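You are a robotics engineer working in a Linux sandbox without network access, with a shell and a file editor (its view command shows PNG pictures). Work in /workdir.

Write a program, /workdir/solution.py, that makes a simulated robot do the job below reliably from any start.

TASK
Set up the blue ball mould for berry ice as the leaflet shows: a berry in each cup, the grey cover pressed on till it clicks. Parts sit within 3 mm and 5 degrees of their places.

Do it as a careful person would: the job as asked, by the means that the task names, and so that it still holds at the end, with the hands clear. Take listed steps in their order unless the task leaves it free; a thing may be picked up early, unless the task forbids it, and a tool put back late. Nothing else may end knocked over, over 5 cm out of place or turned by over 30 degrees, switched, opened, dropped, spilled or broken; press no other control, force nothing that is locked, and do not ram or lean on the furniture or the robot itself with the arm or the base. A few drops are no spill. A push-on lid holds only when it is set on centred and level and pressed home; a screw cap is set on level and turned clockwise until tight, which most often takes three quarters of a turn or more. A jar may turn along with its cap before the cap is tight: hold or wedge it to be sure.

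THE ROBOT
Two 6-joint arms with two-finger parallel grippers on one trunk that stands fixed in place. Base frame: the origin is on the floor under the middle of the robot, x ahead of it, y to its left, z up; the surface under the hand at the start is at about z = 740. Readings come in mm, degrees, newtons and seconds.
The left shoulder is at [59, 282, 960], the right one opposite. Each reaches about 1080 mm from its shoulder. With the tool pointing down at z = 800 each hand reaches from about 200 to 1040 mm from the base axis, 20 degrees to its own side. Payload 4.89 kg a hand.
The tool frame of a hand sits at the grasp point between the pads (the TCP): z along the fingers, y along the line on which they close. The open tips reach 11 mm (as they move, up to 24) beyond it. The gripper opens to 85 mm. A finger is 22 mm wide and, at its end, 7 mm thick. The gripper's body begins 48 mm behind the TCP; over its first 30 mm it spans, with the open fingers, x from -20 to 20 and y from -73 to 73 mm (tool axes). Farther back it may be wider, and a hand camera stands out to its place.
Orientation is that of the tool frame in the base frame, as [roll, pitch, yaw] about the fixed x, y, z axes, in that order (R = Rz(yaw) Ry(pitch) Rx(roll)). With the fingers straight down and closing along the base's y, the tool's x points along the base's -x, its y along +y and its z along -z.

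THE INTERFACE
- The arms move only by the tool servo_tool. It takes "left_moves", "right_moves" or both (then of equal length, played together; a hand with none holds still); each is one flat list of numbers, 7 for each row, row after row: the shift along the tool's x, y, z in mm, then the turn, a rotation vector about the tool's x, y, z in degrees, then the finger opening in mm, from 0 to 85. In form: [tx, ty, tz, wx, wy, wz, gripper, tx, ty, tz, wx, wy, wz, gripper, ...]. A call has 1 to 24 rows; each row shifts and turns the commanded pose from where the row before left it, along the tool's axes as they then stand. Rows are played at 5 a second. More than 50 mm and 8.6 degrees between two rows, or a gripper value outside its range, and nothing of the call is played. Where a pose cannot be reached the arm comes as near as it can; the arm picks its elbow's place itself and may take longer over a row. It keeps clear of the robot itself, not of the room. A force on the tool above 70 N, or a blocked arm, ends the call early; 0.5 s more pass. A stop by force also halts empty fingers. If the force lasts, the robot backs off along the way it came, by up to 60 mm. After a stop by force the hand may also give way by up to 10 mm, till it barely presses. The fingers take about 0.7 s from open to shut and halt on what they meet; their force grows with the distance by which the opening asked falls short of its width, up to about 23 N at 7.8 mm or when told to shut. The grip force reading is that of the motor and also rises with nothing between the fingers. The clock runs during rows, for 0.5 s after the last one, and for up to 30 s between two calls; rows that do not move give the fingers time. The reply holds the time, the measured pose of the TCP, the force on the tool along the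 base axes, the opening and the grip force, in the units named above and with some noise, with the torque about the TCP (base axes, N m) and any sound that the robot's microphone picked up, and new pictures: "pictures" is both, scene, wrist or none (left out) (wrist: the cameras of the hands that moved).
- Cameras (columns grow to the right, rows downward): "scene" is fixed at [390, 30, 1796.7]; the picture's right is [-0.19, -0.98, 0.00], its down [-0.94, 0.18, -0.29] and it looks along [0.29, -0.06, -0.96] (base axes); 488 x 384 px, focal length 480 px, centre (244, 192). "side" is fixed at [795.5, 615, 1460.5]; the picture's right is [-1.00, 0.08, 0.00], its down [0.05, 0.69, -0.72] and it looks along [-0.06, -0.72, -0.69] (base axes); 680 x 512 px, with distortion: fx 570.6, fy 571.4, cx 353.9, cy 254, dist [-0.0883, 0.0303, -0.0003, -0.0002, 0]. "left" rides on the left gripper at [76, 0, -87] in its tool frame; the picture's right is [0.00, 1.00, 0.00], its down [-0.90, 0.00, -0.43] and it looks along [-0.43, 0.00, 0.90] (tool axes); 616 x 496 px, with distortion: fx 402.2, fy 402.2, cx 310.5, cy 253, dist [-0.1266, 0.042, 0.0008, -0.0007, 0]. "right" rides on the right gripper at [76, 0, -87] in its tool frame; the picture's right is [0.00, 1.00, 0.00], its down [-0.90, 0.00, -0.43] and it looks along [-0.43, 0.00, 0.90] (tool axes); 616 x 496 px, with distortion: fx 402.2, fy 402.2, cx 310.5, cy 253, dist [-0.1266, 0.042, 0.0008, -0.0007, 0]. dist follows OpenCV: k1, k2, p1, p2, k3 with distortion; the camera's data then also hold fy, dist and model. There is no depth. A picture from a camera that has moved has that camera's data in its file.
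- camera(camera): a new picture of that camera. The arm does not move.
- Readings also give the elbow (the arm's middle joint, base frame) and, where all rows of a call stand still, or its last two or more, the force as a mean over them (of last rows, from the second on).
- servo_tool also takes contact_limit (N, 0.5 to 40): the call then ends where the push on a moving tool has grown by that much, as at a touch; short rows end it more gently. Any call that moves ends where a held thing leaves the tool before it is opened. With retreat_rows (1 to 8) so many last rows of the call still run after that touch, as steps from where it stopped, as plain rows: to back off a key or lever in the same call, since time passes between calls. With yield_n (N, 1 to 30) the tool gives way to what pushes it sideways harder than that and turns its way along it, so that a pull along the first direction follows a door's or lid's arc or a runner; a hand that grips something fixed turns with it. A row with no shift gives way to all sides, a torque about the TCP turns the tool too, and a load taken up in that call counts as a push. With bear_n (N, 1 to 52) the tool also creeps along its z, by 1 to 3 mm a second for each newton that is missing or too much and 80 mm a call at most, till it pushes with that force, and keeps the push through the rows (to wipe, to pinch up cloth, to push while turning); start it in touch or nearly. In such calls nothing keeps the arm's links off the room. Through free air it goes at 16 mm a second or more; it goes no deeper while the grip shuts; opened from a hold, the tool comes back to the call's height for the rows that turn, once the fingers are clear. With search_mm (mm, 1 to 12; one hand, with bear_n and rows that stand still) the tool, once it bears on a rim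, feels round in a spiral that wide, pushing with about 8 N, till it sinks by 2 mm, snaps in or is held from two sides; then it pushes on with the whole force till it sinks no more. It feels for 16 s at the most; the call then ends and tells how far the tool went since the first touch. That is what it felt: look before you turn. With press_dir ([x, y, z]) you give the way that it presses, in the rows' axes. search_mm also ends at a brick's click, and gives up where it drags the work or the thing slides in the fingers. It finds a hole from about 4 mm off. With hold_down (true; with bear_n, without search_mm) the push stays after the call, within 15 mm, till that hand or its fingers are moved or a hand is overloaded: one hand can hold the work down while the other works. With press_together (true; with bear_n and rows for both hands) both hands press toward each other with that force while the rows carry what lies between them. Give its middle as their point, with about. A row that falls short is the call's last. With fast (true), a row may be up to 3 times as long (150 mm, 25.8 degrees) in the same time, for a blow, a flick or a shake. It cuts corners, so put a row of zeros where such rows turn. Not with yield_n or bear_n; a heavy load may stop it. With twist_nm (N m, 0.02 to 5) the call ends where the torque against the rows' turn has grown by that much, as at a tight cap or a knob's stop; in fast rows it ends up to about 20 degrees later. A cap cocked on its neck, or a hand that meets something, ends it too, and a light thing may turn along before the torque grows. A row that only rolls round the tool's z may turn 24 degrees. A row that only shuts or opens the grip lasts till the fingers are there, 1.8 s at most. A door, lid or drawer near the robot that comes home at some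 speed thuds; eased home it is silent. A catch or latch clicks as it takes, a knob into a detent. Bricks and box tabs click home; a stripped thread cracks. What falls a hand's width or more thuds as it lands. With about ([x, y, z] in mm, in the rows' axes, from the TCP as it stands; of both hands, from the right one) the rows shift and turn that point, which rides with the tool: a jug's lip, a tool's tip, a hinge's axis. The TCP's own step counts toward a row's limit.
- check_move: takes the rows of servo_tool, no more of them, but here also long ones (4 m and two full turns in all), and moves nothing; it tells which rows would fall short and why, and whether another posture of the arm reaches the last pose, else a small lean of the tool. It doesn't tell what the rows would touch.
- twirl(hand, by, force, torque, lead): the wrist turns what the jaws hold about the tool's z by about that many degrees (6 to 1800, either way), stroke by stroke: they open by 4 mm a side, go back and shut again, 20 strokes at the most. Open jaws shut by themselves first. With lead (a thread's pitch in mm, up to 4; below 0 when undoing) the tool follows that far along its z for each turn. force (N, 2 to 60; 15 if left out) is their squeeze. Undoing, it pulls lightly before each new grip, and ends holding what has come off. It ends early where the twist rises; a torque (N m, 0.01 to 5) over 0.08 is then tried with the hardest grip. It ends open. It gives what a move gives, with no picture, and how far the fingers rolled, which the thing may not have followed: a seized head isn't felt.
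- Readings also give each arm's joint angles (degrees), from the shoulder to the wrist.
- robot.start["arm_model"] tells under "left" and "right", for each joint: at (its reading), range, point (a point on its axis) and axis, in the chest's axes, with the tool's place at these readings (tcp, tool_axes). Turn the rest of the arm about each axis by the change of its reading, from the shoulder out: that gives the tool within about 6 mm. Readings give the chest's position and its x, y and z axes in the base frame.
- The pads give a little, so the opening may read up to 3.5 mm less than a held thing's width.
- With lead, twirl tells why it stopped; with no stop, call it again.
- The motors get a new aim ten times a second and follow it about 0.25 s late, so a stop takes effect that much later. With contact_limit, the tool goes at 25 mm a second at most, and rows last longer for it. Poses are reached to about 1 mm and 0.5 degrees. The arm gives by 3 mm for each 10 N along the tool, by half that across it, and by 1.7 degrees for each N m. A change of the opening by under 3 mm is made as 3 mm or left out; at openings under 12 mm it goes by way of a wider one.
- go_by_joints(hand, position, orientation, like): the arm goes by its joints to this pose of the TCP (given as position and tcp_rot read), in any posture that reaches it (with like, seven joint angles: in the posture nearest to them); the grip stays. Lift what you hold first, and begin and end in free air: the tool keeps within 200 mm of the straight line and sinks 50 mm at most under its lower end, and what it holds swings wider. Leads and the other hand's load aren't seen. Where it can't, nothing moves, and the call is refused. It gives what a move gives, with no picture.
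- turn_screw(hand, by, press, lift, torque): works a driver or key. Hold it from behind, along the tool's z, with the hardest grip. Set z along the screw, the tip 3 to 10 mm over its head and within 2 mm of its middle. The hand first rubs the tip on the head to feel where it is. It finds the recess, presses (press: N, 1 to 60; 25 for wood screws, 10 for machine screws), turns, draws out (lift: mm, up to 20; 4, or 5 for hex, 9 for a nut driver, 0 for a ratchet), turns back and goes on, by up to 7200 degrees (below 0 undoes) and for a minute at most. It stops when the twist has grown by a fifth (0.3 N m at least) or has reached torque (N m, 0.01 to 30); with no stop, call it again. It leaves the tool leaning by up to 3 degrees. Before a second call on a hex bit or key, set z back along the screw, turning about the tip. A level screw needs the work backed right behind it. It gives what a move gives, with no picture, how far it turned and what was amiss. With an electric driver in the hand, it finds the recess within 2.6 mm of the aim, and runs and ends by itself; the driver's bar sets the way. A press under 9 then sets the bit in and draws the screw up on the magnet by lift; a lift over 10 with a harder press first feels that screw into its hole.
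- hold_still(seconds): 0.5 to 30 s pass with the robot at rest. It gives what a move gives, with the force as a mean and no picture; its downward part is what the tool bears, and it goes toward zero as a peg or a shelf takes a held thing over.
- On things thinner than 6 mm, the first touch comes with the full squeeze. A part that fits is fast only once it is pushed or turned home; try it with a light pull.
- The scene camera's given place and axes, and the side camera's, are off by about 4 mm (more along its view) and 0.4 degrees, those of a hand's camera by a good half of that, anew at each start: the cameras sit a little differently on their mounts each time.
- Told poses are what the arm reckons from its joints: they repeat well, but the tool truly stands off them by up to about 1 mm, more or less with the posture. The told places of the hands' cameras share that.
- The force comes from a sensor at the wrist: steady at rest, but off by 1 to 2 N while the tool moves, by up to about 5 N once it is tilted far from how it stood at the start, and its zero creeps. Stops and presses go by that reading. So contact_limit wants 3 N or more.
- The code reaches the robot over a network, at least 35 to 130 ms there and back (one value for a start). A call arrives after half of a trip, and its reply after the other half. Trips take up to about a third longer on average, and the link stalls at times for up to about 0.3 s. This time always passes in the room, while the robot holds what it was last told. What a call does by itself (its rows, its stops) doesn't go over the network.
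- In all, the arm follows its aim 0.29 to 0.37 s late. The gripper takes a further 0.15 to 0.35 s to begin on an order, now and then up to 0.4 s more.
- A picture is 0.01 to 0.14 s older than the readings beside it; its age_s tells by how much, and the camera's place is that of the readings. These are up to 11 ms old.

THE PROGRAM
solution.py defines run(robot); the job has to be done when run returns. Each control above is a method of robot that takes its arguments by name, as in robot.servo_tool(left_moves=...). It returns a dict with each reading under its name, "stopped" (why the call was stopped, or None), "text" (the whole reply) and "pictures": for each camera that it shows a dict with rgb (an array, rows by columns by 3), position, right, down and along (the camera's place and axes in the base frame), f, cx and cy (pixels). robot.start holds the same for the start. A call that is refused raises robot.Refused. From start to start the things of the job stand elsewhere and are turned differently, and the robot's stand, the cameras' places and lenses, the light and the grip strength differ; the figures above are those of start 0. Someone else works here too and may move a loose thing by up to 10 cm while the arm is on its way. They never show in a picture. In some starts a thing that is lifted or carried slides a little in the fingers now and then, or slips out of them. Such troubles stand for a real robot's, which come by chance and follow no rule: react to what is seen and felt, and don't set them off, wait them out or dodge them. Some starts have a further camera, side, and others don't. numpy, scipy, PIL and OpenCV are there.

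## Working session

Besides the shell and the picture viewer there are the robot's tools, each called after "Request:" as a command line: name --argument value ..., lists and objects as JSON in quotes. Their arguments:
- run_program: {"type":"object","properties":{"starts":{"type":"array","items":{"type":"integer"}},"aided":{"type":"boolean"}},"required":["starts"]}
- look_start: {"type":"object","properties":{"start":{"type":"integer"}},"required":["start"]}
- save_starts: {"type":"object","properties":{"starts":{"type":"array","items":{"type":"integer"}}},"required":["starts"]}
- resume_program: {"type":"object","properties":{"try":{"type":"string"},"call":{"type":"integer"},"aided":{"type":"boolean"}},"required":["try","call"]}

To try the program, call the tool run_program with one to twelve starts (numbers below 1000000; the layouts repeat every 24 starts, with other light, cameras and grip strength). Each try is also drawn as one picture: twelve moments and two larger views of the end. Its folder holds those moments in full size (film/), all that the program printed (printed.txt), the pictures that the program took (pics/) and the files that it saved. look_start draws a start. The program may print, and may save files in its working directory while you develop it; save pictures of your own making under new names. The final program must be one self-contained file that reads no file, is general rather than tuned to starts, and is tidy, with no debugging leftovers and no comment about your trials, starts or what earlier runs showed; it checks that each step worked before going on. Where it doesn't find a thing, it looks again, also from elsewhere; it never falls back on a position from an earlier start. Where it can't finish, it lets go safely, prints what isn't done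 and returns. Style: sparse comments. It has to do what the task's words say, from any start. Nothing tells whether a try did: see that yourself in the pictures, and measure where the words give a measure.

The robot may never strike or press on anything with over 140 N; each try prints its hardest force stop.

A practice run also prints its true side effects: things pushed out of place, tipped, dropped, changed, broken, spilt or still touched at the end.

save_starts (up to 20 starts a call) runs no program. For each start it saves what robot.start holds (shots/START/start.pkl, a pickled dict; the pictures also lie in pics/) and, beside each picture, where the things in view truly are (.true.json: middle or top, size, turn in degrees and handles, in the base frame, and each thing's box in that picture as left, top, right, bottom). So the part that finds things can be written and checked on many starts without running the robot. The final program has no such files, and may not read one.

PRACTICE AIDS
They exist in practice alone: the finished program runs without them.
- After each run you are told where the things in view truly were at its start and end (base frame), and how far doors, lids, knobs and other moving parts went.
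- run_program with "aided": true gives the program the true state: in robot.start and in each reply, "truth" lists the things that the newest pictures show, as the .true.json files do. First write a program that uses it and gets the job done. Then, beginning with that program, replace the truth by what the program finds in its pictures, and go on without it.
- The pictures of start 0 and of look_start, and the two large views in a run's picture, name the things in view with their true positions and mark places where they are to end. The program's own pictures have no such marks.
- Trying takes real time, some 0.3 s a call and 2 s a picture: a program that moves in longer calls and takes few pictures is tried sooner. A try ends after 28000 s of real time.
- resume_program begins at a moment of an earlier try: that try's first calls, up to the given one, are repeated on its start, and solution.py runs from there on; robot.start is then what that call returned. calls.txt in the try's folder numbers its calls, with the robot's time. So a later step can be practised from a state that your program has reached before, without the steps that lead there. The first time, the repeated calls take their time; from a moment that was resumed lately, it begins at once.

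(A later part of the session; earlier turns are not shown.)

```bash
cd /workdir/dev; cat job.py | head -480
```

```text
def finger_points(margin):
    """Points on the fingers' ends, open and on a berry, in the tool frame."""
    points = []
    for opening in (BERRY_OPEN, 2 * BERRY_RADIUS):
        for x, side in itertools.product(np.linspace(-1, 1, 5) * (11 + margin), (1, -1)):
            points += [(x, side * (opening / 2 + out), tip_reach(opening) - back)
                       for out, back in ((1, 0), (4, 0), (7 + margin, 0), (1, 10), (11 + margin, 10))]
    return np.array(points)


def tips_at(point, axes, opening):
    """Where the TCP is when the fingertips are either side of a point."""
    return point - tip_reach(opening) * axes[:, 2]


def cup_clearance(opening):
    """How low fingertips can go in the middle of a cup and stay off its wall."""
    return min(MOULD_TOP - 9 + 1.2 * (opening - 22), MOULD_TOP + 1)


def best_grasp(view, heights, berry, grasps, shunned):
    """Of (cost, position, axes) grasps, the one whose fingers best keep off everything round the berry."""
    heights = heights.copy()
    own = view.project(berry + 13.5 * circle(24) @ view.axes).astype(np.int32)
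    cv2.fillConvexPoly(heights, own, berry[2] - BERRY_RADIUS)
    heights[view.free == 0] = berry[2] - BERRY_RADIUS
    fingers = np.array([finger_points(margin) for margin in (0, 2.5, 5)])
    best = (np.inf, None, None)
    for cost, position, axes in grasps:
        points = position + fingers @ axes.T
        sunk = np.clip(view.sample(points, heights)[0] + 3 - points[..., 2], 0, 3).mean(axis=1)
        cost += sunk @ (100, 20, 5) + sum(2 * (abs(wrap(split_attitude(axes)[0] - old, 180)) < 25) for old in shunned)
        best = min(best, (cost, position, axes), key=lambda grasp: grasp[0])
    return best


def cup_grasps(arm, kind, berry, length, lean):
    """Grasps high up and central, a blackberry's across its length: only these set a berry down well in a cup."""
    outward = arm.outward(berry)
    for turned in range(-20, 21, 10) if kind == "blackberry" else range(-90, 91, 10):
        yaw = outward + wrap(length + turned - outward, 180)
        axes = attitude(yaw, lean, yaw)
        position = tips_at(berry + HIGH_GRIP[kind] * axes[:, 2], axes, BERRY_WIDTH[kind])
        if arm.reaches(position, axes) and arm.reaches(position - 45 * axes[:, 2], axes):
            yield abs(turned) / 90, position, axes


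def any_grasps(arm, berry):
    outward = arm.outward(berry)
    for swing, slant in itertools.product(range(-90, 91, 10), (0, 0.5, 1)):
        lean = arm.lean_for(berry, outward + swing, outward + slant * swing, (15, 70))
        if lean <= 36:
            axes = attitude(outward + swing, lean, outward + slant * swing)
            for shift, depth in itertools.product((0, -2.5, 2.5, -5, 5), (4, 2)):
                cost = abs(swing) / 90 + lean / 20 + lean * abs(swing - slant * swing) / 1000 + 0.03 * shift ** 2 - 0.4 * depth
                yield cost, tips_at(berry + axes @ (shift, 0, depth), axes, 2 * BERRY_RADIUS), axes


def carried(position, axes, start, end):
    """The tool's pose that takes what it holds from one pose to another."""
    return end.at(start.local(position)), end.axes @ start.axes.T @ axes


def levelled(pose):
    """Small tilts are within the error of a fit."""
    return pose if np.linalg.norm(pose.tilt) > 3 else Pose(pose.middle, pose.yaw)


def funnel_grip(pose, lean, opening, depth):
    """The tool's pose with its fingertips at the middle funnels, so deep under their tops."""
    axes = pose.axes @ attitude(0, lean)
    return tips_at(pose.middle + (depth - 11 * np.tan(np.radians(lean))) * axes[:, 2], axes, opening), axes


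class Job:
    def __init__(self, robot):
        self.robot = robot
        self.left, self.right = Arm(robot, "left"), Arm(robot, "right")
        self.mould = None
        self.cover = None
        self.loose = {kind: [] for kind in KINDS}
        self.contents = [None] * len(CUPS)
        self.offsets = np.zeros_like(CUPS)
        self.nudges = [0] * len(CUPS)

    def survey(self):
        self.left.park()
        self.right.park()
        view = View(self.robot.camera(camera="scene")["pictures"]["scene"])
        self.loose = {kind: self.loose_berries(view, kind, MIDDLE, 600) for kind in KINDS}
        return view

    def other(self, arm):
        return self.left if arm is self.right else self.right

    def look_at(self, arm, point, back, swing=0.0):
        self.other(arm).park()
        return arm.look_at(point, back, swing)

    def leads(self, known, spot):
        """Where to look for a thing: where it last was, where the scene camera shows it, then all over the table."""
        yield from known
        yield from spot(self.survey())
        yield from SWEEP

    def find_mould(self):
        """Returns a view from over the mould's middle."""
        def spot(view):
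            rough = spot_mould(view, MIDDLE, 600)
            return [rough.middle] if rough else []

        height_play = 0.2 if self.right.mount.any() else 20
        for lead in self.leads([self.mould.middle] if self.mould else [], spot):
            for _ in range(3):
                view = self.look_at(self.right, lead, 160)
                pose = view and see_mould(view, self.mould or Pose(lead, 0), height_play)
                if not pose:
                    break
                self.mould = pose
                if apart(pose.middle, lead) < 30:
                    return view
                lead = pose.middle
        raise Failed("the mould wasn't found")

    def calibrate(self):
        """Learns how the right camera sits from how the mould seems to move as the hand turns."""
        for _ in range(3):
            views = [self.find_mould()]
            views += [self.look_at(self.right, self.mould.middle, 100, swing) for swing in (-70, 70, 0)]
            poses = [view and see_mould(view, self.mould, 20) for view in views]
            if all(poses):
                marks = [view.slide(fit_mould(view, pose, 20).at(CUPS), MOULD_TOP) for view, pose in zip(views, poses)]
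                mount, miss = solve_mount(views, marks, CUPS, MOULD_TOP)
                if miss < 1.2:
                    self.right.mount = mount
                    return
        raise Failed("the views of the mould don't agree")

    def inspect(self):
        """Notes what is in each cup, and how far off its middle."""
        view = self.find_mould()
        self.contents = [None] * len(CUPS)
        for swing in (60, -60, None):
            pose = view and see_mould(view, self.mould)
            for cup, found in enumerate(cup_contents(view, pose) if pose else []):
                if self.contents[cup] is None:
                    self.contents[cup] = found
                    self.offsets[cup] = berry_offset(view, pose, cup, found) if found in KINDS else 0
            if None not in self.contents or swing is None:
                return
            view = self.look_at(self.right, self.mould.middle, 130, swing)

    def in_a_cup(self, view, sight):
        return self.mould and cup_distances(self.mould, view.slide(sight, MOULD_TOP - CUP_DROP)).min() < 15

    def loose_berries(self, view, kind, near, half):
        return [sight for sight in spot_berries(view, kind, near, half) if not self.in_a_cup(view, sight)]

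    def arm_for(self, point):
        left, right = (arm.lean_for(point, arm.outward(point), arm.outward(point), (15, 70))
                       for arm in (self.left, self.right))
        return self.right if right <= max(left, 3) else self.left

    def cup_attitude(self, cup, swing=0.0):
        arm, point = self.right, at_height(self.mould.at(CUPS[cup]), CUP_FLOOR + BERRY_RADIUS)
        outward = arm.outward(point)
        lean = arm.lean_for(point, outward + swing, outward, (15, 65))
        if lean > 30:
            raise Failed("the mould is out of reach")
        return attitude(outward + swing, lean, outward), lean

    def find_berry(self, kind):
        for lead in self.leads(self.loose[kind], lambda view: self.loose[kind]):
            view = self.look_at(self.arm_for(lead), lead, FAR)
            sights = self.loose_berries(view, kind, lead, 280) if view else []
            self.loose[kind] = [point for point in self.loose[kind] if point is not lead]
            if sights:
                return sights[0], wood_warmth(view)
        raise Failed(f"no loose {kind} was found")

    def close_view(self, arm, kind, point):
        for _ in range(3):
            view = self.look_at(arm, point, NEAR)
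            sights = self.loose_berries(view, kind, point, 130) if view else []
            if not sights:
                return None, point
            moved, point = apart(sights[0], point), sights[0]
            if moved < 25:
                break
        return view, point

    def pick(self, arm, position, axes):
        arm.opening = BERRY_OPEN
        arm.go(position - 25 * axes[:, 2], axes, via=[(position - 45 * axes[:, 2], axes)], within=2)
        short = arm.feel(position)
        if short < 12:
            if short > 2:
                arm.back_off(1.5)
            arm.set_opening(BERRY_SHUT)
        arm.go(at_height(arm.position - 25 * axes[:, 2], MOULD_TOP + 45))
        return arm.holds_berry()

    def carry(self, arm, point, axes):
        """Takes the held berry to over a point, low, so that a fall does little."""
        arm.go(tips_at(at_height(point, MOULD_TOP + 23), axes, arm.width), axes, within=2)
        return arm.holds_berry()

    def find_spot(self, arm):
        spot = free_spot(self.look_at(arm, BETWEEN_ARMS, FAR), BETWEEN_ARMS)
        if spot is None:
            raise Failed("there is no room to lay a berry down")
        return spot

    def lay_down(self, arm, kind, spot):
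        """Lays the held berry on a free spot, leant as it was picked up."""
        yaw, lean = split_attitude(arm.axes)
        outward, size = arm.outward(spot), np.linalg.norm(lean)
        yaw = outward + (wrap(yaw - bearing(lean) - 90) if size > 1 else 0)
        axes = attitude(yaw, max(size, min(arm.lean_for(spot, yaw, outward, (20, 80)), 36)), outward)
        if self.carry(arm, spot, axes):
            arm.feel(tips_at(spot + (BERRY_MIDDLE[kind] - 4) * UP, axes, arm.width))
            arm.set_opening(arm.width + 8)
            arm.go(arm.position + 30 * UP - 15 * axes[:, 2])
        self.lies_near(arm, kind)

    def lies_near(self, arm, kind):
        self.loose[kind].insert(0, at_height(arm.position + 50 * arm.axes[:, 2], BOARD))

    def fetch(self, kind, cup):
        """Gets a berry into the right hand; one that lies far off or awkwardly goes by way of a free spot."""
        shunned = []
        for _ in range(10):
            point, warmth = self.find_berry(kind)
            arm = self.arm_for(point)
            view, point = self.close_view(arm, kind, point)
            if not view:
                self.loose[kind].insert(0, point)
                continue
            heights = relief(view, warmth)
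            ground = ground_under(view, heights, point)
            if ground == MOULD_TOP:
                self.find_mould()
                if self.in_a_cup(view, point):
                    return False
            berry = view.slide(point, ground + BERRY_MIDDLE[kind])
            length = long_axis(view, berry) if kind == "blackberry" else arm.outward(berry)
            grasps = cup_grasps(arm, kind, berry, length, self.cup_attitude(cup)[1]) if arm is self.right else []
            cost, position, axes = best_grasp(view, heights, berry, grasps, shunned)
            spot = None
            if cost > 3:
                spot = self.find_spot(arm)
                cost, position, axes = best_grasp(view, heights, berry, any_grasps(arm, berry), shunned)
            if position is None:
                raise Failed(f"a {kind} lies out of reach")
            shunned.append(split_attitude(axes)[0])
            self.other(arm).park()
            if not self.pick(arm, position, axes):
                self.lies_near(arm, kind)
            elif spot is None:
                return True
            else:
                self.lay_down(arm, kind, spot)
                shunned = []
        raise Failed(f"a {kind} couldn't be picked up")

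    def release(self, point, off_middle=0.0):
        """Lets the berry go as low in its cup as the fingers fit: any lower, they wedge in it and lift the mould."""
        arm = self.right
        axes, width = arm.axes, arm.width
        height = cup_clearance(width + 2 + off_middle) + 11 * np.linalg.norm(axes[:2, 2])
        arm.feel(tips_at(at_height(point, height), axes, width))
        if arm.position[2] - tip_reach(width) > MOULD_TOP + 3:
            arm.go(arm.position + 20 * UP)
            return
        arm.set_opening(width + 2)
        arm.go(arm.position + 8 * UP)
        arm.opening = width + 7
        arm.go(arm.position + 30 * UP, via=[(arm.position, axes)] * 4)

    def put_in_cup(self, cup):
        arm = self.right
        for _ in range(5):
            before = self.mould
            if not self.carry(arm, before.at(CUPS[cup]), self.cup_attitude(cup)[0]):
                self.lies_near(arm, RECIPE[cup])
                return
            seen = see_mould(arm.look(), before)
            if not seen:
                self.find_mould()
                continue
            self.mould = seen
            if seen.differs(before) < 5 and arm.holds_berry():
                self.release(seen.at(CUPS[cup]))
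                if not arm.holds_berry():
                    return
        raise Failed("a berry doesn't go into its cup")

    def pinch_in_cup(self, cup):
        """Reaches down a cup's wall, narrowing as the wall does, and shuts on the berry."""
        arm, rim, kind = self.right, self.mould.at(CUPS[cup]), self.contents[cup]
        swing = 0 if kind == "blackberry" else bearing(self.offsets[cup]) - arm.outward(rim)
        axes = self.cup_attitude(cup, wrap(swing + NUDGE_SWINGS[self.nudges[cup]], 180))[0]
        self.nudges[cup] += 1
        width, lowest = BERRY_WIDTH[kind], CUP_FLOOR + BERRY_MIDDLE[kind] + 2.5
        arm.opening = width + 6.4
        arm.go(tips_at(rim + 23 * UP, axes, width), axes, within=2)
        seen = see_mould(arm.look(), self.mould)
        if not seen or seen.differs(self.mould) > 3:
            return False
        self.mould, rim = seen, seen.at(CUPS[cup])
        for opening in (width + 6.4, width + 3.2, width):
            if opening != arm.opening:
                arm.set_opening(opening)
            if arm.feel(tips_at(at_height(rim, max(cup_clearance(opening) + 1, lowest)), axes, width)) > 5:
                break
        if arm.position[2] - tip_reach(width) < lowest + 2.5:
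            arm.set_opening(BERRY_SHUT)
        arm.go(arm.position + 4 * UP)
        if not arm.holds_berry():
            arm.go(arm.position + 30 * UP)
        return arm.holds_berry()

    def centre(self, cup):
        """Moves a berry to its cup's middle. Shutting rolls it across the jaws, and it rolls part way back."""
        arm = self.right
        if self.pinch_in_cup(cup):
            along, across = np.clip(-self.offsets[cup] @ arm.axes[:, :2] * (1, 0.5), (-5, -2), (5, 2))
            goal = at_height(self.mould.at(CUPS[cup]) + arm.axes @ (along, across, 0), MOULD_TOP)
            arm.go(tips_at(goal, arm.axes, arm.width))
            self.release(goal, abs(along) + 2 * abs(across))
            if arm.holds_berry():
                self.put_in_cup(cup)

    def take_out(self, cup):
        spot = self.find_spot(self.right)
        if self.pinch_in_cup(cup):
            self.right.go(self.right.position + 35 * UP)
            self.lay_down(self.right, self.contents[cup], spot)
            self.nudges[cup] = 0

    def fill(self):
        for _ in range(60):
            self.inspect()
            offsets = np.linalg.norm(self.offsets, axis=1)
            cups = sorted(range(len(CUPS)), key=lambda cup: KINDS.index(RECIPE[cup]))
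            empty = [cup for cup in cups if self.contents[cup] == "empty"]
            held = [cup for cup in cups if self.contents[cup] in KINDS and self.nudges[cup] < len(NUDGE_SWINGS)]
            strays = [cup for cup in held if self.contents[cup] != RECIPE[cup]]
            askew = [cup for cup in held if offsets[cup] > min(2.0 + 0.15 * self.nudges[cup], 2.6)]
            if strays:
                self.take_out(strays[0])
            elif askew:
                self.centre(askew[0])
            elif not empty:
                break
            elif self.fetch(RECIPE[empty[0]], empty[0]):
                self.put_in_cup(empty[0])
        if tuple(self.contents) != RECIPE:
            raise Failed("the cups don't hold what the leaflet shows")

    def see_cover(self, view, near):
        for z, avoid in ((BOARD + COVER_HEIGHT - 3, self.mould), (COVER_SEATED, None)):
            rough = spot_cover(view, at_height(near, z), 220, avoid)
            pose = rough and fit_cover(view, rough)
            if pose:
                return pose
        return None

    def find_cover(self):
        def spot(view):
            rough = spot_cover(view, at_height(MIDDLE, BOARD + COVER_HEIGHT), 600, self.mould)
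            return ([rough.middle] if rough else []) + [self.mould.middle]

        for lead in self.leads([self.cover.middle] if self.cover else [], spot):
            for back in (170, 100, 100):
                view = self.look_at(self.right, at_height(lead, COVER_SEATED), back)
                pose = view and self.see_cover(view, lead)
                if not pose:
                    break
                self.cover = pose
                if back == 100 and apart(pose.middle, lead) < 20:
                    return view
                lead = pose.middle
        raise Failed("the cover wasn't found")

    def facing(self, pose, z):
        """The pose at a height, or its half turn, whichever has the camera on the robot's side."""
        outward = self.right.outward(pose.middle)
        return Pose(at_height(pose.middle, z), outward + wrap(pose.yaw - outward, 180), pose.tilt)

    def cover_lean(self, poses, opening):
        for lean in range(0, 31, 3):
            grips = [funnel_grip(pose, lean, opening, 0) for pose in poses]
            if all(self.right.reaches(position + 30 * UP, axes) for position, axes in grips):
                return lean
        raise Failed("the cover or the mould is out of reach")

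    def grip_cover(self, lean):
        arm = self.right
        cover = self.facing(self.cover, self.cover.middle[2])
        position, axes = funnel_grip(cover, lean, FUNNEL_SPAN, 9)
        arm.go(position - 35 * axes[:, 2], axes, via=[(position - 70 * axes[:, 2], axes)], within=2)
        seen = fit_cover(arm.look(), cover)
        if seen and seen.differs(cover) < 5:
            self.cover = levelled(seen)
            position, axes = funnel_grip(self.cover, lean, FUNNEL_SPAN, 9)
            arm.go(position - 20 * axes[:, 2], axes, within=2)
            if arm.feel(position) < 3:
                arm.set_opening(COVER_GRIP)
        return arm.opening == COVER_GRIP

    def carry_cover(self, goal):
        """Takes the held cover to over a place. Returns a view from there if that shows it still in the fingers."""
        arm, cover = self.right, self.cover
        grip = (arm.position, arm.axes)
        over = Pose(at_height(goal.middle, COVER_SEATED + 22), goal.yaw)
        lifted = Pose(at_height(cover.middle, over.middle[2]), cover.yaw)
        halfway = (lifted.middle + over.middle) / 2
        halfway = Pose([min(halfway[0], 800), *halfway[1:]], (lifted.yaw + over.yaw) / 2)
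        stopped = arm.go(*carried(*grip, cover, over), via=[carried(*grip, cover, pose) for pose in (lifted, halfway)])
        view = arm.look()
        expected = Pose(arm.position + arm.axes @ grip[1].T @ (cover.middle - grip[0]),
                        cover.yaw + split_attitude(arm.axes)[0] - split_attitude(grip[1])[0])
        held = fit_cover(view, expected, min(arm.width / FUNNEL_SPAN, 1))
        self.cover = levelled(held or expected)
        return view if held and not stopped else None

    def move_cover(self, goal, rest=None):
        """Sets the cover down on a place; with rest, that is the mould, and it goes back to rest if the mould has gone."""
        arm = self.right
        goal = self.facing(goal, goal.middle[2])
        if self.grip_cover(self.cover_lean((self.facing(self.cover, self.cover.middle[2]), goal), FUNNEL_SPAN)):
            view = self.carry_cover(goal)
            if view and rest and not berries_show(view, self.mould):
                goal = self.facing(rest, rest.middle[2])
                view = self.carry_cover(goal)
            if view:
                position, axes = carried(arm.position, arm.axes, self.cover, goal)
                arm.go(position + 15 * UP, axes, within=2)
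                arm.feel(position - 3 * UP)
                self.cover = goal
            arm.set_opening(WIDE_OPEN)
        arm.back_off(50)

    def cover_is_seated(self, view):
        return (self.cover.differs(self.mould) < 4 and np.linalg.norm(self.cover.tilt) < 4
                and abs(self.cover.middle[2] - COVER_SEATED) < 5 and berries_show(view, self.mould))

    def press_cover(self):
        """Presses on the two middle funnels, harder by steps, and tells whether the cover clicked."""
        arm = self.right
        seat = self.facing(Pose(self.cover.middle, self.cover.yaw), COVER_SEATED)
        position, axes = funnel_grip(seat, self.cover_lean([seat], PRESS_OPENING), PRESS_OPENING, 0)
        arm.opening = PRESS_OPENING
        arm.go(position + 15 * UP, axes, via=[(position + 45 * UP, axes)], within=2)
        if arm.feel(position - 5 * UP) < 1:
            arm.go(position + 50 * UP)
            return False
        clicked, stopped, steps = False, None, 0
        while not (clicked or stopped) and arm.read("ft_force")[2] < 55 and arm.position[2] > position[2] - 9:
            stopped = arm.play([[*(arm.axes.T @ (-2.5 * UP)), 0, 0, 0, arm.opening]])
            clicked, steps = "snap" in str(arm.reply.get("heard")), steps + 1
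        arm.play([[*(arm.axes.T @ (2.5 * UP)), 0, 0, 0, arm.opening]] * (steps + 3))
        arm.go(position + 50 * UP)
        return clicked

    def close(self):
        rest, clicked = None, False
        for _ in range(14):
            view = self.find_cover()
            rest = rest or Pose(self.cover.middle, self.cover.yaw)
            seated = self.cover_is_seated(view)
            if seated and clicked:
                return
            if seated and self.press_cover():
                clicked = True
                continue
            if self.cover.middle[2] > COVER_SEATED - 7 or apart(self.cover.middle, self.mould.middle) < 110:
```

```bash
cd /workdir/dev; cat job.py | tail -n +481
```

```text
                self.move_cover(rest)
            else:
                self.move_cover(Pose(at_height(self.mould.middle, COVER_SEATED), self.mould.yaw), rest)
            if apart(self.cover.middle, rest.middle) < 1:
                self.fill()
        raise Failed("the cover hasn't clicked on")

    def let_go(self):
        for arm in (self.left, self.right):
            if arm.holds_berry() or arm.opening == COVER_GRIP:
                arm.feel(at_height(arm.position, TABLE + 26))
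                arm.set_opening(min(arm.width + 12, WIDE_OPEN))
            arm.park()


def run(robot):
    job = Job(robot)
    undone = ["the berries", "the cover"]
    try:
        job.calibrate()
        job.fill()
        undone.pop(0)
        job.close()
        worst = np.linalg.norm(job.offsets, axis=1).max()
        print(f"The cover has clicked on. Each cup holds its berry, at most {worst:.1f} mm off its middle.")
    except (Failed, robot.Refused) as error:
        print(f"Not done: {' and '.join(undone)}, because {error}.")
    job.let_go()
```

```bash
cd /workdir/dev; cat vis.py vis2.py vis3.py
```

```text
class View:
    """A picture with its camera; mount corrects a hand camera's told axes (radians) and place (mm)."""

    def __init__(self, picture, mount=np.zeros(6), hand=None):
        self.picture = picture
        left, _, right = np.linalg.svd([picture["right"], picture["down"], picture["along"]])
        self.axes = Rotation.from_rotvec(mount[:3]).as_matrix() @ left @ right
        self.place = picture["position"] + mount[3:] @ self.axes
        self.lens = np.array([[picture["f"], 0, picture["cx"]],
                              [0, picture.get("fy", picture["f"]), picture["cy"]], [0, 0, 1]], float)
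        self.dist = np.array(picture.get("dist", np.zeros(5)), float)
        self.rgb = np.asarray(picture["rgb"], np.float32)
        self.white = np.percentile(self.rgb[::8, ::8].max(-1), 85)
        self.free = np.ones(self.rgb.shape[:2], np.uint8)
        if hand is not None:
            self.hide_fingers(*hand)

    def hide_fingers(self, position, axes, width):
        tip, inner = tip_reach(width), width / 2
        pad = [(12, inner - 2, tip + 1), (12, inner + 9, tip + 1), (12, inner - 2, tip - 42), (12, inner + 19, tip - 25)]
        link = [(16, inner, tip - 38), (16, inner + 23, tip - 33), (16, inner / 2, -60), (16, inner + 42, -48)]
        for part in (pad, link):
            for side in (1, -1):
                corners = np.array([(sign * x, side * y, z) for x, y, z in part for sign in (1, -1)])
                pixels = self.project(position + corners @ axes.T)
                cv2.fillConvexPoly(self.free, cv2.convexHull(pixels.astype(np.int32)), 0)

    def project(self, points):
        q = (points - self.place) @ self.axes.T
        x, y = np.moveaxis(q[..., :2] / np.maximum(q[..., 2:], 1e-3), -1, 0)
        k1, k2, p1, p2, k3 = self.dist
        r = np.minimum(x * x + y * y, 2.0)
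        gain = 1 + r * (k1 + r * (k2 + r * k3))
        bent = np.stack([x * gain + 2 * p1 * x * y + p2 * (r + 2 * x * x),
                         y * gain + p1 * (r + 2 * y * y) + 2 * p2 * x * y], -1)
        return np.clip(bent * np.diag(self.lens)[:2] + self.lens[:2, 2], -5000, 5000)

    def slide(self, point, z):
        """The point on the same line of sight at another height."""
        return self.place + (point - self.place) * (z - self.place[2]) / (point[..., 2:] - self.place[2])

    def sample(self, points, image=None):
        """Values of the picture at a 2-D array of points, and which of the points it shows."""
        pixels = self.project(points).astype(np.float32)
        values = cv2.remap(self.rgb if image is None else image, pixels, None, cv2.INTER_LINEAR,
                           borderMode=cv2.BORDER_REPLICATE)
        return values, cv2.remap(self.free, pixels, None, cv2.INTER_NEAREST) > 0


class Plan:
    """A view redrawn on a level square grid."""

    def __init__(self, view, centre, half, cell):
        self.cell = cell
        steps = np.arange(-half, half + cell / 2, cell)
        self.points = centre + np.stack([*np.meshgrid(steps, steps), np.zeros((len(steps),) * 2)], -1)
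        self.rgb, self.seen = view.sample(self.points)
        self.seen &= (self.points[..., 0] > WORK_AREA[0]) & (self.points[..., 0] < WORK_AREA[1])

    def around(self, half):
        steps = np.arange(-int(half / self.cell), int(half / self.cell) + 1) * self.cell
        return np.meshgrid(steps, steps)


def correlate(image, kernel):
    return cv2.filter2D(image.astype(np.float32), -1, kernel.astype(np.float32), borderType=cv2.BORDER_CONSTANT)


def tints(rgb):
    """Redness and blueness as log ratios to green."""
    logs = np.log(np.maximum(rgb, 0) + 6)
    return logs[..., 0] - logs[..., 1], logs[..., 2] - logs[..., 1]


def is_blue(rgb):
    red, blue = tints(rgb)
    return (blue - red > 0.55) & (blue > 0.1)


def circle(count):
    angles = np.arange(count) * 2 * np.pi / count
    return np.stack([np.cos(angles), np.sin(angles), 0 * angles], -1)


class Pose:
    """The middle of the cups' rims or of the funnels' tops, the long side's heading, and a level rotation vector."""

    def __init__(self, middle, yaw, tilt=(0.0, 0.0)):
        self.middle, self.yaw, self.tilt = np.array(middle, float), yaw, np.array(tilt, float)
        self.axes = Rotation.from_rotvec([*tilt, 0], degrees=True).as_matrix() @ turn(yaw)

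    def at(self, local):
        return self.middle + np.asarray(local, float) @ self.axes.T

    def local(self, points):
        return (points - self.middle) @ self.axes

    def covers(self, points, size=1.0):
        local = self.local(points)
        return outline_size(local[..., 0], local[..., 1]) < size

    def differs(self, other):
        """The largest shift of a cup between the two poses, the half turn aside."""
        turned = np.radians(abs(wrap(self.yaw - other.yaw, 180)))
        return apart(self.middle, other.middle) + turned * np.linalg.norm(CUPS[0])


def outline_size(x, y):
    """1 on the outline of the mould's top, less inside."""
    return ((np.abs(x) / MOULD_HALF[0]) ** 5 + (np.abs(y) / MOULD_HALF[1]) ** 5) ** 0.2


def cup_distances(mould, points):
    return np.linalg.norm((mould.local(points)[..., None, :] - CUPS)[..., :2], axis=-1)


def spot_mould(view, near, half):
    plan = Plan(view, at_height(near, MOULD_TOP), half, 2.5)
    blue = is_blue(plan.rgb) & plan.seen
    if blue.sum() * plan.cell ** 2 < 4000:
        return None
    top = blue & (plan.rgb[..., 2] > 0.68 * np.percentile(plan.rgb[..., 2][blue], 80))
    x, y = plan.around(110)
    best = (0.0, None)
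    for yaw in range(0, 180, 4):
        local = np.stack([x, y, 0 * x], -1) @ turn(yaw)
        size = outline_size(local[..., 0], local[..., 1])
        cups = cup_distances(Pose((0, 0, 0), 0), local).min(-1) < CUP_RADIUS
        face, border = (size < 1) & ~cups, (size > 1) & (size < 1.2)
        score = (correlate(top, face / face.sum() - cups / cups.sum() - border / border.sum() / 2)
                 + correlate(blue, cups / cups.sum() - border / border.sum()) / 2)
        peak = np.unravel_index(score.argmax(), score.shape)
        if score[peak] > best[0]:
            best = (score[peak], Pose(plan.points[peak], yaw))
    return best[1] if best[0] > 0.45 else None


def rim_points(view, pose, play):
    """Where the cups' dark insides end, near their expected rims, and the cup of each such point."""
    radii = CUP_RADIUS + np.arange(-play - 1, play + 1.01, 0.25)
    rays = np.tile(circle(36), (len(CUPS), 1))
    cup = np.repeat(np.arange(len(CUPS)), 36)
    rgb, seen = view.sample(pose.at(CUPS[cup, None] + rays[:, None] * radii[:, None]))
    level = cv2.GaussianBlur(rgb[..., 2], (9, 1), 1.5)
    rise = (level[:, 8:] - level[:, :-8]) * is_blue(rgb)[:, 8:]
    rows, peak = np.arange(len(rise)), rise.argmax(1)
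    good = seen.all(1) & (rise[rows, peak] > 0.12 * level[rows, peak + 8] + 3)
    near_peak = np.abs(np.arange(rise.shape[1]) - peak[:, None]) < 6
    weight = np.maximum(rise - 0.6 * rise[rows, peak, None], 0) * near_peak
    radius = (weight * radii[4:-4]).sum(1) / (weight.sum(1) + 1e-9)
    return pose.at(CUPS[cup] + rays * radius[:, None])[good], cup[good]


def fit_mould(view, pose, height_play=0.2):
    """The pose that fits the cups' rims near a guess, or None where too little of them agrees."""
    for play in (6, 3, 2):
        points, cup = rim_points(view, pose, play)
        if len(points) < 40:
            return None

        def misses(p):
            rims = np.linalg.norm(view.slide(points, p[2]) - Pose(p[:3], p[3]).at(CUPS[cup]), axis=1) - CUP_RADIUS
            return np.append(rims, 0.2 * (p[2] - MOULD_TOP) / height_play)

        fit = least_squares(misses, [*pose.middle, pose.yaw], loss="soft_l1", f_scale=play / 8)
        pose = Pose(fit.x[:3], fit.x[3])
    agrees = np.abs(fit.fun[:-1]) < 1.0
    cups_seen = (np.bincount(cup[agrees], minlength=len(CUPS)) >= 14).sum()
    fits = agrees.mean() > 0.7 and cups_seen >= 2 and abs(pose.middle[2] - MOULD_TOP) < 14
    return pose if fits and outline_match(view, pose) > 0.8 else None


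def outline_match(view, pose):
    """The blue share of the mould's face less that of the table round it."""
    plan = Plan(view, pose.middle, 150, 2.5)
    face = pose.covers(plan.points, 0.95) & (cup_distances(pose, plan.points).min(-1) > CUP_RADIUS + 2)
    body = pose.covers(plan.points, 1.05) | pose.covers(view.slide(plan.points, TABLE), 1.05)
    face, border = face & plan.seen, pose.covers(plan.points, 1.6) & ~body & plan.seen
    blue = is_blue(plan.rgb)
    return (blue & face).sum() / (face.sum() + 1) - (blue & border).sum() / (border.sum() + 1)


def see_mould(view, guess, height_play=0.2):
    """The mould where it is thought to be, or else anywhere in the view, turned as nearly as can be like the guess."""
    pose = fit_mould(view, guess, height_play)
    if pose is None:
        rough = spot_mould(view, guess.middle, 280)
        pose = rough and fit_mould(view, rough, height_play)
    return pose and Pose(view.slide(pose.middle, MOULD_TOP), guess.yaw + wrap(pose.yaw - guess.yaw, 180))


def solve_mount(views, marks, shape, z):
    """The camera's mount error, and the largest miss, from where several views put the marks of one level shape."""
    pixels = np.array([view.project(mark) for view, mark in zip(views, marks)])
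    middle, side = marks[0].mean(axis=0), marks[0][-1] - marks[0][0]
    yaw = bearing(side) - bearing(shape[-1] - shape[0])
    scales = np.array([np.linalg.norm(middle - view.place) / view.lens[0, 0] for view in views])

    def misses(p):
        points = Pose([p[6], p[7], z], yaw + p[8]).at(shape)
        seen = np.array([View(view.picture, p[:6]).project(points) for view in views])
        return np.append((seen - pixels) * scales[:, None, None], [*(0.3 * p[:6] / MOUNT_SPREAD), 0.01 * p[8]])

    fit = least_squares(misses, [0, 0, 0, 0, 0, 0, *middle[:2], 0], x_scale="jac")
    return fit.x[:6], np.abs(fit.fun[:-7]).max()


def berry_colours(view, rgb):
    red, blue = tints(rgb)
    return {"raspberry": (red > 0.6) & (rgb[..., 0] > 0.17 * view.white) & (blue > -0.15),
            "blackberry": (rgb.max(-1) < 0.3 * view.white) & (red > -0.08) & (red < 0.65) & (blue > -0.08),
            "gooseberry": (blue < -0.4 - np.maximum(4 * red, 0)) & (rgb[..., 1] > 0.2 * view.white)}


def spot_berries(view, kind, near, half):
    """Points on the lines of sight of round patches of this berry's colour and size."""
    plan = Plan(view, at_height(near, BOARD + 7), half, max(0.7, half / 400))
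    rgb = cv2.GaussianBlur(plan.rgb, None, 1 / plan.cell)
    mask = berry_colours(view, rgb)[kind] & plan.seen
    distance = np.hypot(*plan.around(20))
    core, halo = distance < 8.5, (distance > 15) & (distance < 20)
    score = correlate(mask, core / core.sum() - 1.5 * halo / halo.sum())
    found = []
    while score.max() > 0.55:
        middle = peak = plan.points[np.unravel_index(score.argmax(), score.shape)]
        for _ in range(3):
            patch = mask & (np.linalg.norm(plan.points - middle, axis=-1) < 14)
            middle = plan.points[patch].mean(axis=0)
        score[np.linalg.norm(plan.points - peak, axis=-1) < 18] = 0
        red, blue = tints(np.median(rgb[patch], axis=0))
        if kind != "blackberry" or (blue > 0.1 and red + blue > 0.18):  # purple, unlike black print
            found.append(middle)
    return sorted(found, key=lambda point: apart(point, near))


def cup_contents(view, mould):
    """For each cup the kind of berry in it, "empty", or None where that can't be seen."""
    disc = np.concatenate([circle(16) * radius for radius in (2.5, 5, 7)])
    rgb, seen = view.sample(mould.at(CUPS[:, None] + disc - CUP_DROP * UP), cv2.GaussianBlur(view.rgb, None, 1.5))
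    colours = {"empty": is_blue(rgb) & (tints(rgb)[0] < -0.1), **berry_colours(view, rgb)}
    shares = np.array([(mask & seen).sum(1) / np.maximum(seen.sum(1), 1) for mask in colours.values()])
    return [list(colours)[share.argmax()] if share.max() > 0.4 and shown > 0.4 else None
            for share, shown in zip(shares.T, seen.mean(1))]


def berries_show(view, mould):
    """Whether a bright berry is seen where it should be, as it is even through the cover."""
    return any(found == kind != "blackberry" for found, kind in zip(cup_contents(view, mould), RECIPE))


def berry_offset(view, mould, cup, kind):
    """From the middle of a cup to that of the berry in it."""
    rim = mould.at(CUPS[cup])
    plan = Plan(view, at_height(rim, CUP_FLOOR + BERRY_MIDDLE[kind]), CUP_RADIUS, 0.5)
    red, green, blue = np.moveaxis(cv2.GaussianBlur(plan.rgb, None, 2), -1, 0)
    inside = np.linalg.norm(view.slide(plan.points, MOULD_TOP) - rim, axis=-1) < CUP_RADIUS
    colour = green - blue if kind == "gooseberry" else red - green
    weight = near = np.clip(colour / max(np.percentile(colour[inside], 88), 1), 1e-6, 0.6) * inside
    for _ in range(5):
        middle = np.average(plan.points, axis=(0, 1), weights=near)
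        near = weight * (np.linalg.norm(plan.points - middle, axis=-1) < 13)
    return at_height(middle - rim, 0)


def long_axis(view, berry):
    """The heading of a blackberry's length, from its outline."""
    sight = (berry - view.place) / np.linalg.norm(berry - view.place)
    frame = view.axes[:2] - np.outer(view.axes[:2] @ sight, sight)
    frame = np.linalg.qr(frame.T)[0].T
    grid = np.stack(np.meshgrid(*[np.arange(-15, 15.1, 0.3)] * 2), -1)
    rgb = cv2.GaussianBlur(view.sample(berry + grid @ frame)[0], None, 2)
    reach = np.linalg.norm(grid, axis=-1)
    mask = (berry_colours(view, rgb)["blackberry"] & (reach < 15)) | (reach < 8)
    along = np.linalg.eigh(np.cov(grid[mask].T))[1][:, 1] @ frame
    return bearing(along - sight * along[2] / sight[2])


def wood_warmth(view):
    """How much more red than blue the table looks in a wide view."""
    red, blue = tints(view.rgb)
    plain = (view.free > 0) & (red > -0.05) & (red < 0.5) & (blue > -0.6) & (view.rgb.max(-1) > 0.4 * view.white)
    return np.percentile((red - blue)[plain], 80) if plain.any() else 0.4


def relief(view, warmth):
    """For each pixel, how high a thing of its colour stands."""
    rgb = cv2.GaussianBlur(view.rgb, None, 1.5)
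    red, blue = tints(rgb)
    berry = np.any(list(berry_colours(view, rgb).values()), axis=0)
    berry = cv2.morphologyEx(berry.astype(np.uint8), cv2.MORPH_OPEN, np.ones((7, 7))) > 0
    return np.select([berry, is_blue(rgb), red - blue < min(0.45 * warmth, warmth - 0.17)],
                     [BOARD + 2 * BERRY_RADIUS, MOULD_TOP, BOARD], TABLE).astype(np.float32)


def ground_under(view, heights, sight):
    def share(level):
        foot = at_height(view.slide(sight, level + BERRY_RADIUS), level)
        levels, seen = view.sample(foot + circle(48) * np.arange(8, 19, 2.0)[:, None, None], heights)
        return (levels[seen] == level).sum() / max((levels[seen] <= MOULD_TOP).sum(), 1)

    return MOULD_TOP if share(MOULD_TOP) > 0.7 else BOARD if share(BOARD) > 0.55 else TABLE


def free_spot(view, near):
    """A clear level place near a point, on a board if there is one."""
    plan = Plan(view, near, 200, 2.0)
    levels, _ = view.sample(plan.points, relief(view, wood_warmth(view)))
    best = (np.inf, None)
    for level, cost in ((BOARD, 0), (TABLE, 200)):
        clear = np.pad((levels == level) & plan.seen, 1).astype(np.uint8)
        room = cv2.distanceTransform(clear, cv2.DIST_L2, 5)[1:-1, 1:-1] * plan.cell
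        costs = np.where(room > 38, cost + np.linalg.norm(plan.points - near, axis=-1) - room, np.inf)
        if costs.min() < best[0]:
            best = (costs.min(), at_height(plan.points.reshape(-1, 3)[costs.argmin()], level))
    return best[1]


def spot_cover(view, near, half, avoid=None):
    """The clear cover shows only by its edges: looks for its rings, six times over."""
    cell = max(1.0, half / 260)
    domes = 0
    for radius, height in COVER_RINGS[:2]:
        plan = Plan(view, near + height * UP, half, cell)
        grey = cv2.GaussianBlur(np.log(plan.rgb.sum(-1) + 20), None, 0.6)
        slope = (np.gradient(grey, axis=1) + 1j * np.gradient(grey, axis=0)) / cell
        grain = slope ** 2 / (np.abs(slope) ** 2 + 0.03 ** 2) * plan.seen
        x, y = plan.around(radius + 5)
        ring = np.exp(-0.5 * ((np.hypot(x, y) - radius) / 1.5) ** 2)
        ring = ring / ring.sum() * np.exp(2j * np.arctan2(y, x))
        domes = domes + np.clip(correlate(grain.real, ring.real) + correlate(grain.imag, ring.imag), 0, 0.5) / 2
    if avoid is not None:
        domes[avoid.covers(view.slide(plan.points, MOULD_TOP))] = 0
    best = (0.0, None)
    for yaw in range(0, 180, 2):
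        shifts = np.round(CUPS @ turn(yaw).T / cell).astype(int)
        score = sum(np.roll(domes, (-dy, -dx), axis=(0, 1)) for dx, dy, _ in shifts) / len(CUPS)
        peak = np.unravel_index(score.argmax(), score.shape)
        if score[peak] > best[0]:
            best = (score[peak], Pose(plan.points[peak], yaw))
    return best[1] if best[0] > 0.1 else None


def ring_scores(view, pose, squash):
    """For each ring of each dome, how well the picture's edges run along it, and how much of it is seen."""
    radius, height = np.array(COVER_RINGS).T[:, :, None, None, None]
    rays = circle(48)[:, None]
    radii = radius + np.arange(-1.5, 1.6, 0.5)[:, None]
    points = pose.at((CUPS[:, None, None, None] + rays * radii + height * UP) * [1, squash, 1])
    rgb, seen = view.sample(points.reshape(-1, points.shape[-2], 3))
    grey, seen = np.log(rgb.sum(-1) + 20).reshape(points.shape[:-1]), seen.reshape(points.shape[:-1])
    across = np.gradient(grey, 0.5, axis=-1)
    along = (np.roll(grey, 1, axis=-2) - np.roll(grey, -1, axis=-2)) / (radii[..., 0] * 4 * np.pi / 48)
    weight = seen * np.hanning(9)[1:-1] / (48 * 4)
    return ((across ** 2 - along ** 2) / (across ** 2 + along ** 2 + 0.05 ** 2) * weight).sum((-2, -1)), weight.sum((-2, -1))


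def fit_cover(view, pose, squash=1.0):
    """The pose that fits the cover's rings near a guess, or None where they don't show there."""
    def moved(p):
        middle = view.slide(pose.middle + at_height(p, 0), pose.middle[2] + 3 * p[2])
        return Pose(middle, pose.yaw + p[3], pose.tilt + 2 * p[4:])

    def misfit(p):
        return 0.004 * np.linalg.norm(p[4:]) - ring_scores(view, moved(p), squash)[0].mean()

    def refine(p):
        simplex = p + np.vstack([np.zeros(6), 1.5 * np.eye(6)])
        return minimize(misfit, p, method="Nelder-Mead", options={"initial_simplex": simplex, "xatol": 0.05})

    first = min((refine(np.array([0, 0, rise, 0, 0, 0])) for rise in (-2, 0, 2)), key=lambda fit: fit.fun)
    best = moved(refine(first.x).x)
    scores, seen = ring_scores(view, best, squash)
    return best if seen.mean() > 0.5 and (scores.sum(0) / seen.sum(0))[:2].min() > 0.3 else None
```

```bash
cd /workdir/dev; cat debug.py; echo ------; cat x7.py; echo -----; cat t18.py; echo ----; cat t15.py; ls ../runs | tail -30
```

```text
import functools, time as _time, traceback
np.set_printoptions(precision=1, suppress=True, linewidth=200)
_LOG = []
_T = {}
_N = [0, 0.0]
def _fmt(v):
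    if isinstance(v, Pose): return f"P({np.round(v.middle,1)},{v.yaw:.1f},{np.round(v.tilt,1)})"
    if isinstance(v, View): return f"V{v.n}"
    if isinstance(v, Arm): return v.side
    if isinstance(v, np.ndarray):
        if v.shape == (3, 3):
            y, l = split_attitude(v); return f"A({y:.0f},{np.linalg.norm(l):.0f})"
        return str(np.round(v, 1)) if v.size < 10 else '#'
    if isinstance(v, (list, tuple)): return '[' + ','.join(_fmt(x) for x in v) + ']'
    if isinstance(v, (float, np.floating)): return f"{v:.2f}"
    if isinstance(v, Job): return ''
    return str(v)
def _log(s): _LOG.append(f"{_N[0]:3d} {_N[1]:6.1f} {s}")
def _wrap(owner, name, args=True):
    f = owner[name] if isinstance(owner, dict) else getattr(owner, name)
    @functools.wraps(f)
    def g(*a, **k):
        r = f(*a, **k)
        _log(f"{name}({','.join(_fmt(x) for x in a) if args else ''}) -> {_fmt(r)}")
        return r
    if isinstance(owner, dict): owner[name] = g
    else: setattr(owner, name, g)
_vi = View.__init__
def _vinit(self, *a, **k): _vi(self, *a, **k); self.n = _N[0]
View.__init__ = _vinit
for _n in ('see_mould', 'cup_contents', 'ground_under', 'free_spot', 'berries_show', 'long_axis', 'fit_cover', 'spot_cover', 'spot_mould'): _wrap(globals(), _n)
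_wrap(globals(), 'solve_mount', False); _wrap(globals(), 'best_grasp', False)
for _n in ('loose_berries', 'pick', 'pinch_in_cup', 'press_cover', 'cover_is_seated'): _wrap(Job, _n)
_wrap(Arm, 'feel')
_ins = Job.inspect
def _inspect(self):
    _ins(self); T = self.right.reply.get('truth') or []; M = [t for t in T if 'mould' in t['name']]; s = ''
    for cup, k in enumerate(self.contents):
        if k in KINDS:
            s += f" | {cup}{k[0]} {self.offsets[cup][:2]}"
            B = [t for t in T if k in t['name']]
            if M and B:
                P = Pose(at_height(M[0]['centre'], 765), M[0]['yaw'] + wrap(self.mould.yaw - M[0]['yaw'] + 90) // 180 * 180); P = Pose(P.middle, self.mould.yaw + wrap(M[0]['yaw'] - self.mould.yaw, 180))
                t = min(B, key=lambda t: apart(t['centre'], P.at(CUPS[cup]))); s += f" T{(np.array(t['centre']) - P.at(CUPS[cup]))[:2]}t{t['tilt']}"
    _log('INSPECT' + s)
Job.inspect = _inspect
class _Robot:
    def __init__(self, r):
        self.r, self.start, self.Refused = r, r.start, r.Refused
        self.note(r.start)
    def note(self, reply):
        _N[1] = reply.get('t', 0)
        for t in reply.get('truth') or []:
            old = _T.setdefault(t['name'], [])
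            if not any(np.linalg.norm(np.subtract(t['centre'], o)) < 2.5 for o in old):
                old.append(t['centre']); _log(f"  TRUTH {t['name']} {t['centre']} yaw {t['yaw']} tilt {t['tilt']}")
    def camera(self, **k):
        r = self.r.camera(**k); _N[0] += 1; self.note(r); return r
    def servo_tool(self, **k):
        r = self.r.servo_tool(**k); _N[0] += 1; self.note(r)
        s = 'left' if 'left_moves' in k else 'right'
        m = k[s + '_moves']; held = ''
        if m[-1] in (12, 69) and r[s + '_grip_width'] > 15 and r.get('truth'):
            P = np.array(r[s + '_position']); A = Rotation.from_euler('xyz', r[s + '_tcp_rot'], degrees=True).as_matrix()
            B = [t for t in r['truth'] if ('frozen' if m[-1] == 12 else 'dome') in t['name']]
            if B: t = min(B, key=lambda t: np.linalg.norm(t['centre'] - P)); held = f" HELD {(t['centre'] - P) @ A} t{t['tilt']}"
        _log(f"    . {s[0]} n{len(m)//7} g{m[-1]:.0f} {np.array(r[s+'_position'])} w{r[s+'_grip_width']:.1f} gf{r[s+'_gripper_force']:.0f} F{np.array(r[s+'_ft_force'])}"
             + held + (' pic' if r.get('pictures') else '') + (f" HEARD {r['heard']}" if r.get('heard') else '') + (f" STOP {r['stopped'][:110]}" if r['stopped'] else ''))
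        return r
_run = run
def run(robot):
    try:
        _run(_Robot(robot))
    except Exception:
        print(traceback.format_exc()[-900:])
    finally:
        open('log.txt', 'w').write('\n'.join(_LOG) + '\n')
        print('calls', _N[0], 't', _N[1], 'events', [l.split()[0] + ':' + l[l.index('STOP' if 'STOP' in l else 'HEARD'):][:70] for l in _LOG if 'HEARD' in l or ('STOP' in l and 'changed by as much' not in l)][:8])
------


def run(robot):
    job = Job(robot); job.calibrate(); a = job.right
    rng = np.random.default_rng(4); out = open('res.txt', 'w')
    def truth(name, near):
        T = [t for t in a.reply['truth'] if name in t['name']]
        return min(T, key=lambda t: apart(t['centre'], near)) if T else None
    def roll(cup, off, move, gain, force):
        c = job.mould.at(CUPS[cup]) + off; o = a.outward(c); ax = job.cup_attitude(cup, wrap(bearing(move) - o, 180))[0]; a.opening = 0.0
        start = c - move * 0.3
        a.go(tips_at(at_height(start, 772), ax, 0), ax, via=[(tips_at(at_height(start, 800), ax, 0), ax)], within=2); a.feel(tips_at(at_height(start, 758), ax, 0)); z = a.position[2] - tip_reach(0)
        a.play(a.still(3) + a.rows([(a.position + gain * move, a.axes)], 2), bear_n=force); f = a.read('ft_force'); p = a.position
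        a.go(a.position + 25 * UP)
        return f"z {z:.1f}>{p[2] - tip_reach(0):.1f} F {f} hand {apart(p, start + gain * move):.1f}"
    job.inspect()
    for kind, cup, n in (('blackberry', 1, 16), ('blackberry', 4, 16)):
        while job.contents[cup] == 'empty':
            job.fetch(kind, cup); w = a.width; job.put_in_cup(cup); job.inspect()
        for rep in range(n):
            if job.contents[cup] != kind: break
            o = job.offsets[cup].copy(); out0 = a.outward(job.mould.at(CUPS[cup])); R = turn(out0)
            want = heading(rng.uniform(0, 360)) * rng.uniform(3, 6) * (np.linalg.norm(o) < 2.2)
            gain, force = ((2, 3), (2.5, 5))[rep % 2]
            s = roll(cup, o, want - o, gain, force); job.inspect(); o1 = job.offsets[cup]; t = truth(kind, job.mould.at(CUPS[cup]))
            print(f" g{gain} from {(o @ R)[:2]} want {(want @ R)[:2]} move {apart(want, o):.1f} along {(o1 - o) @ (want - o) / apart(want, o):.1f} err {apart(o1, want):.1f} t{t['tilt']} ax {wrap(t['yaw'] + 90 - out0, 180):.0f} {s}", file=out, flush=True)
-----
from t3 import *
import pickle
def axis(v,M,cup,off,mode):
    rim=M.at(CUPS[cup]); berry=at_height(rim+off,753.5)
    sight=(berry-v.place)/np.linalg.norm(berry-v.place)
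    frame=np.linalg.qr((v.axes[:2]-np.outer(v.axes[:2]@sight,sight)).T)[0].T
    grid=np.stack(np.meshgrid(*[np.arange(-15,15.1,0.3)]*2),-1); reach=np.linalg.norm(grid,axis=-1)
    raw=v.sample(berry+grid@frame)[0]; rgb=cv2.GaussianBlur(raw,None,3); red,blue=tints(rgb)
    if mode==0: w=(red>0.0)
    elif mode==1: w=(blue-red<0.35)
    elif mode==2:
        d=rgb[...,0]-rgb[...,1]; w=np.clip(d/np.percentile(d[reach<8],50),0,0.3)
    elif mode==3:
        d=red-blue; w=d>0.5*(np.median(d[reach<7])+np.median(d[(reach>13)&(reach<15)]))
    elif mode==4:
        d=rgb[...,0]-0.6*rgb[...,2]; w=d>0
    w=w*(reach<14.5)+1e-9
    val,vec=np.linalg.eigh(np.cov(grid.reshape(-1,2).T,aweights=w.ravel()))
    al=vec[:,1]@frame; return bearing(al-sight*al[2]/sight[2])
for r in ('014_start1','014_start8','015_start1','015_start6'):
    D=pickle.load(open(f'runs/{r}/cups.pkl','rb')); E=[]
    for pic,mount,hand,mid,yaw,cup,kind,off,t in D:
        if kind!='blackberry' or t['centre'][2]>757 or np.linalg.norm(off)>10: continue
        v=View(pic,mount,hand); M=Pose(mid,yaw); o=berry_offset(v,M,cup,kind)
        E.append([cup,t['tilt']]+[wrap(axis(v,M,cup,o,m)-t['yaw']-90,180) for m in range(5)])
    E=np.array(E); print(r); print(E[::3].round().astype(int).T)
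----
from t3 import *
mounts=json.load(open('dev/mounts.json'))
def long_axis(view, point, ims):
    sight=(point-view.place)/np.linalg.norm(point-view.place)
    first=np.cross(sight,UP+[0.01,0,0]); first/=np.linalg.norm(first); frame=np.array([first,np.cross(sight,first)])
    steps=np.arange(-15,15.1,0.3); grid=np.stack(np.meshgrid(steps,steps),-1)
    rgb,seen=view.sample(point+grid@frame)
    rgb=cv2.GaussianBlur(rgb,None,2)
    mask=(rgb.max(-1)<0.3*view.white)&(np.linalg.norm(grid,axis=-1)<15)
    mask=berry_colours(view,rgb)['blackberry']&(np.linalg.norm(grid,axis=-1)<15)
    n,lab=cv2.connectedComponents(mask.astype(np.uint8)); 
    cs=cv2.findContours(mask.astype(np.uint8),cv2.RETR_EXTERNAL,cv2.CHAIN_APPROX_NONE)[0]; c=max(cs,key=cv2.contourArea); m=np.zeros(mask.shape,np.uint8); cv2.fillPoly(m,[c],1); mask=m>0
    val,vec=np.linalg.eigh(np.cov(grid[mask].T))
    d=vec[:,1]@frame; d=d-sight*d[2]/sight[2]
    im=np.clip((rgb/255)**0.6*255,0,255).astype(np.uint8).copy(); cv2.drawContours(im,[c],-1,(0,255,0),1); ims.append(cv2.resize(im,None,fx=1.5,fy=1.5))
    return np.degrees(np.arctan2(d[1],d[0])),4*np.sqrt(val),point+grid[mask].mean(0)@frame
ims=[]
for s in (2,3,6,8,16,22):
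    for e in items(f'runs/008_start{s}'):
        if 'pos' not in e: continue
        v=mkview(e,np.array(mounts[str(s)]) if 'right' in e['file'] else np.zeros(6))
        for t in tget(e,'blackberry'):
            c=np.array(t['centre']); dist=np.linalg.norm(c-v.place)
            if dist>240: continue
            S=[p for p in spot_berries(v,'blackberry',c,60) if apart(v.slide(p,c[2]),c)<8]
            if not S: continue
            p=v.slide(S[0],c[2]); y,sz,m=long_axis(v,p,ims)
            print(s,e['file'][-13:-4],round(dist),'yaw err',round(wrap(y-t['yaw']-90,180)),sz,'c',(p-c)[:2],(v.slide(m,c[2])-c)[:2],t['tilt'])
save('v/a.png',ims[:24],8)
003_start1
004_start1
005_start1
006_start1
007_start1
008_start16
008_start2
008_start22
008_start3
008_start6
008_start8
009_start1
010_start1
011_start1
012_start1
013_start1
014_start1
014_start8
015_start1
015_start6
016_start1
016_start6
017_start1
017_start8
018_start0
018_start1
018_start2
018_start3
019_start0
019_start2
```

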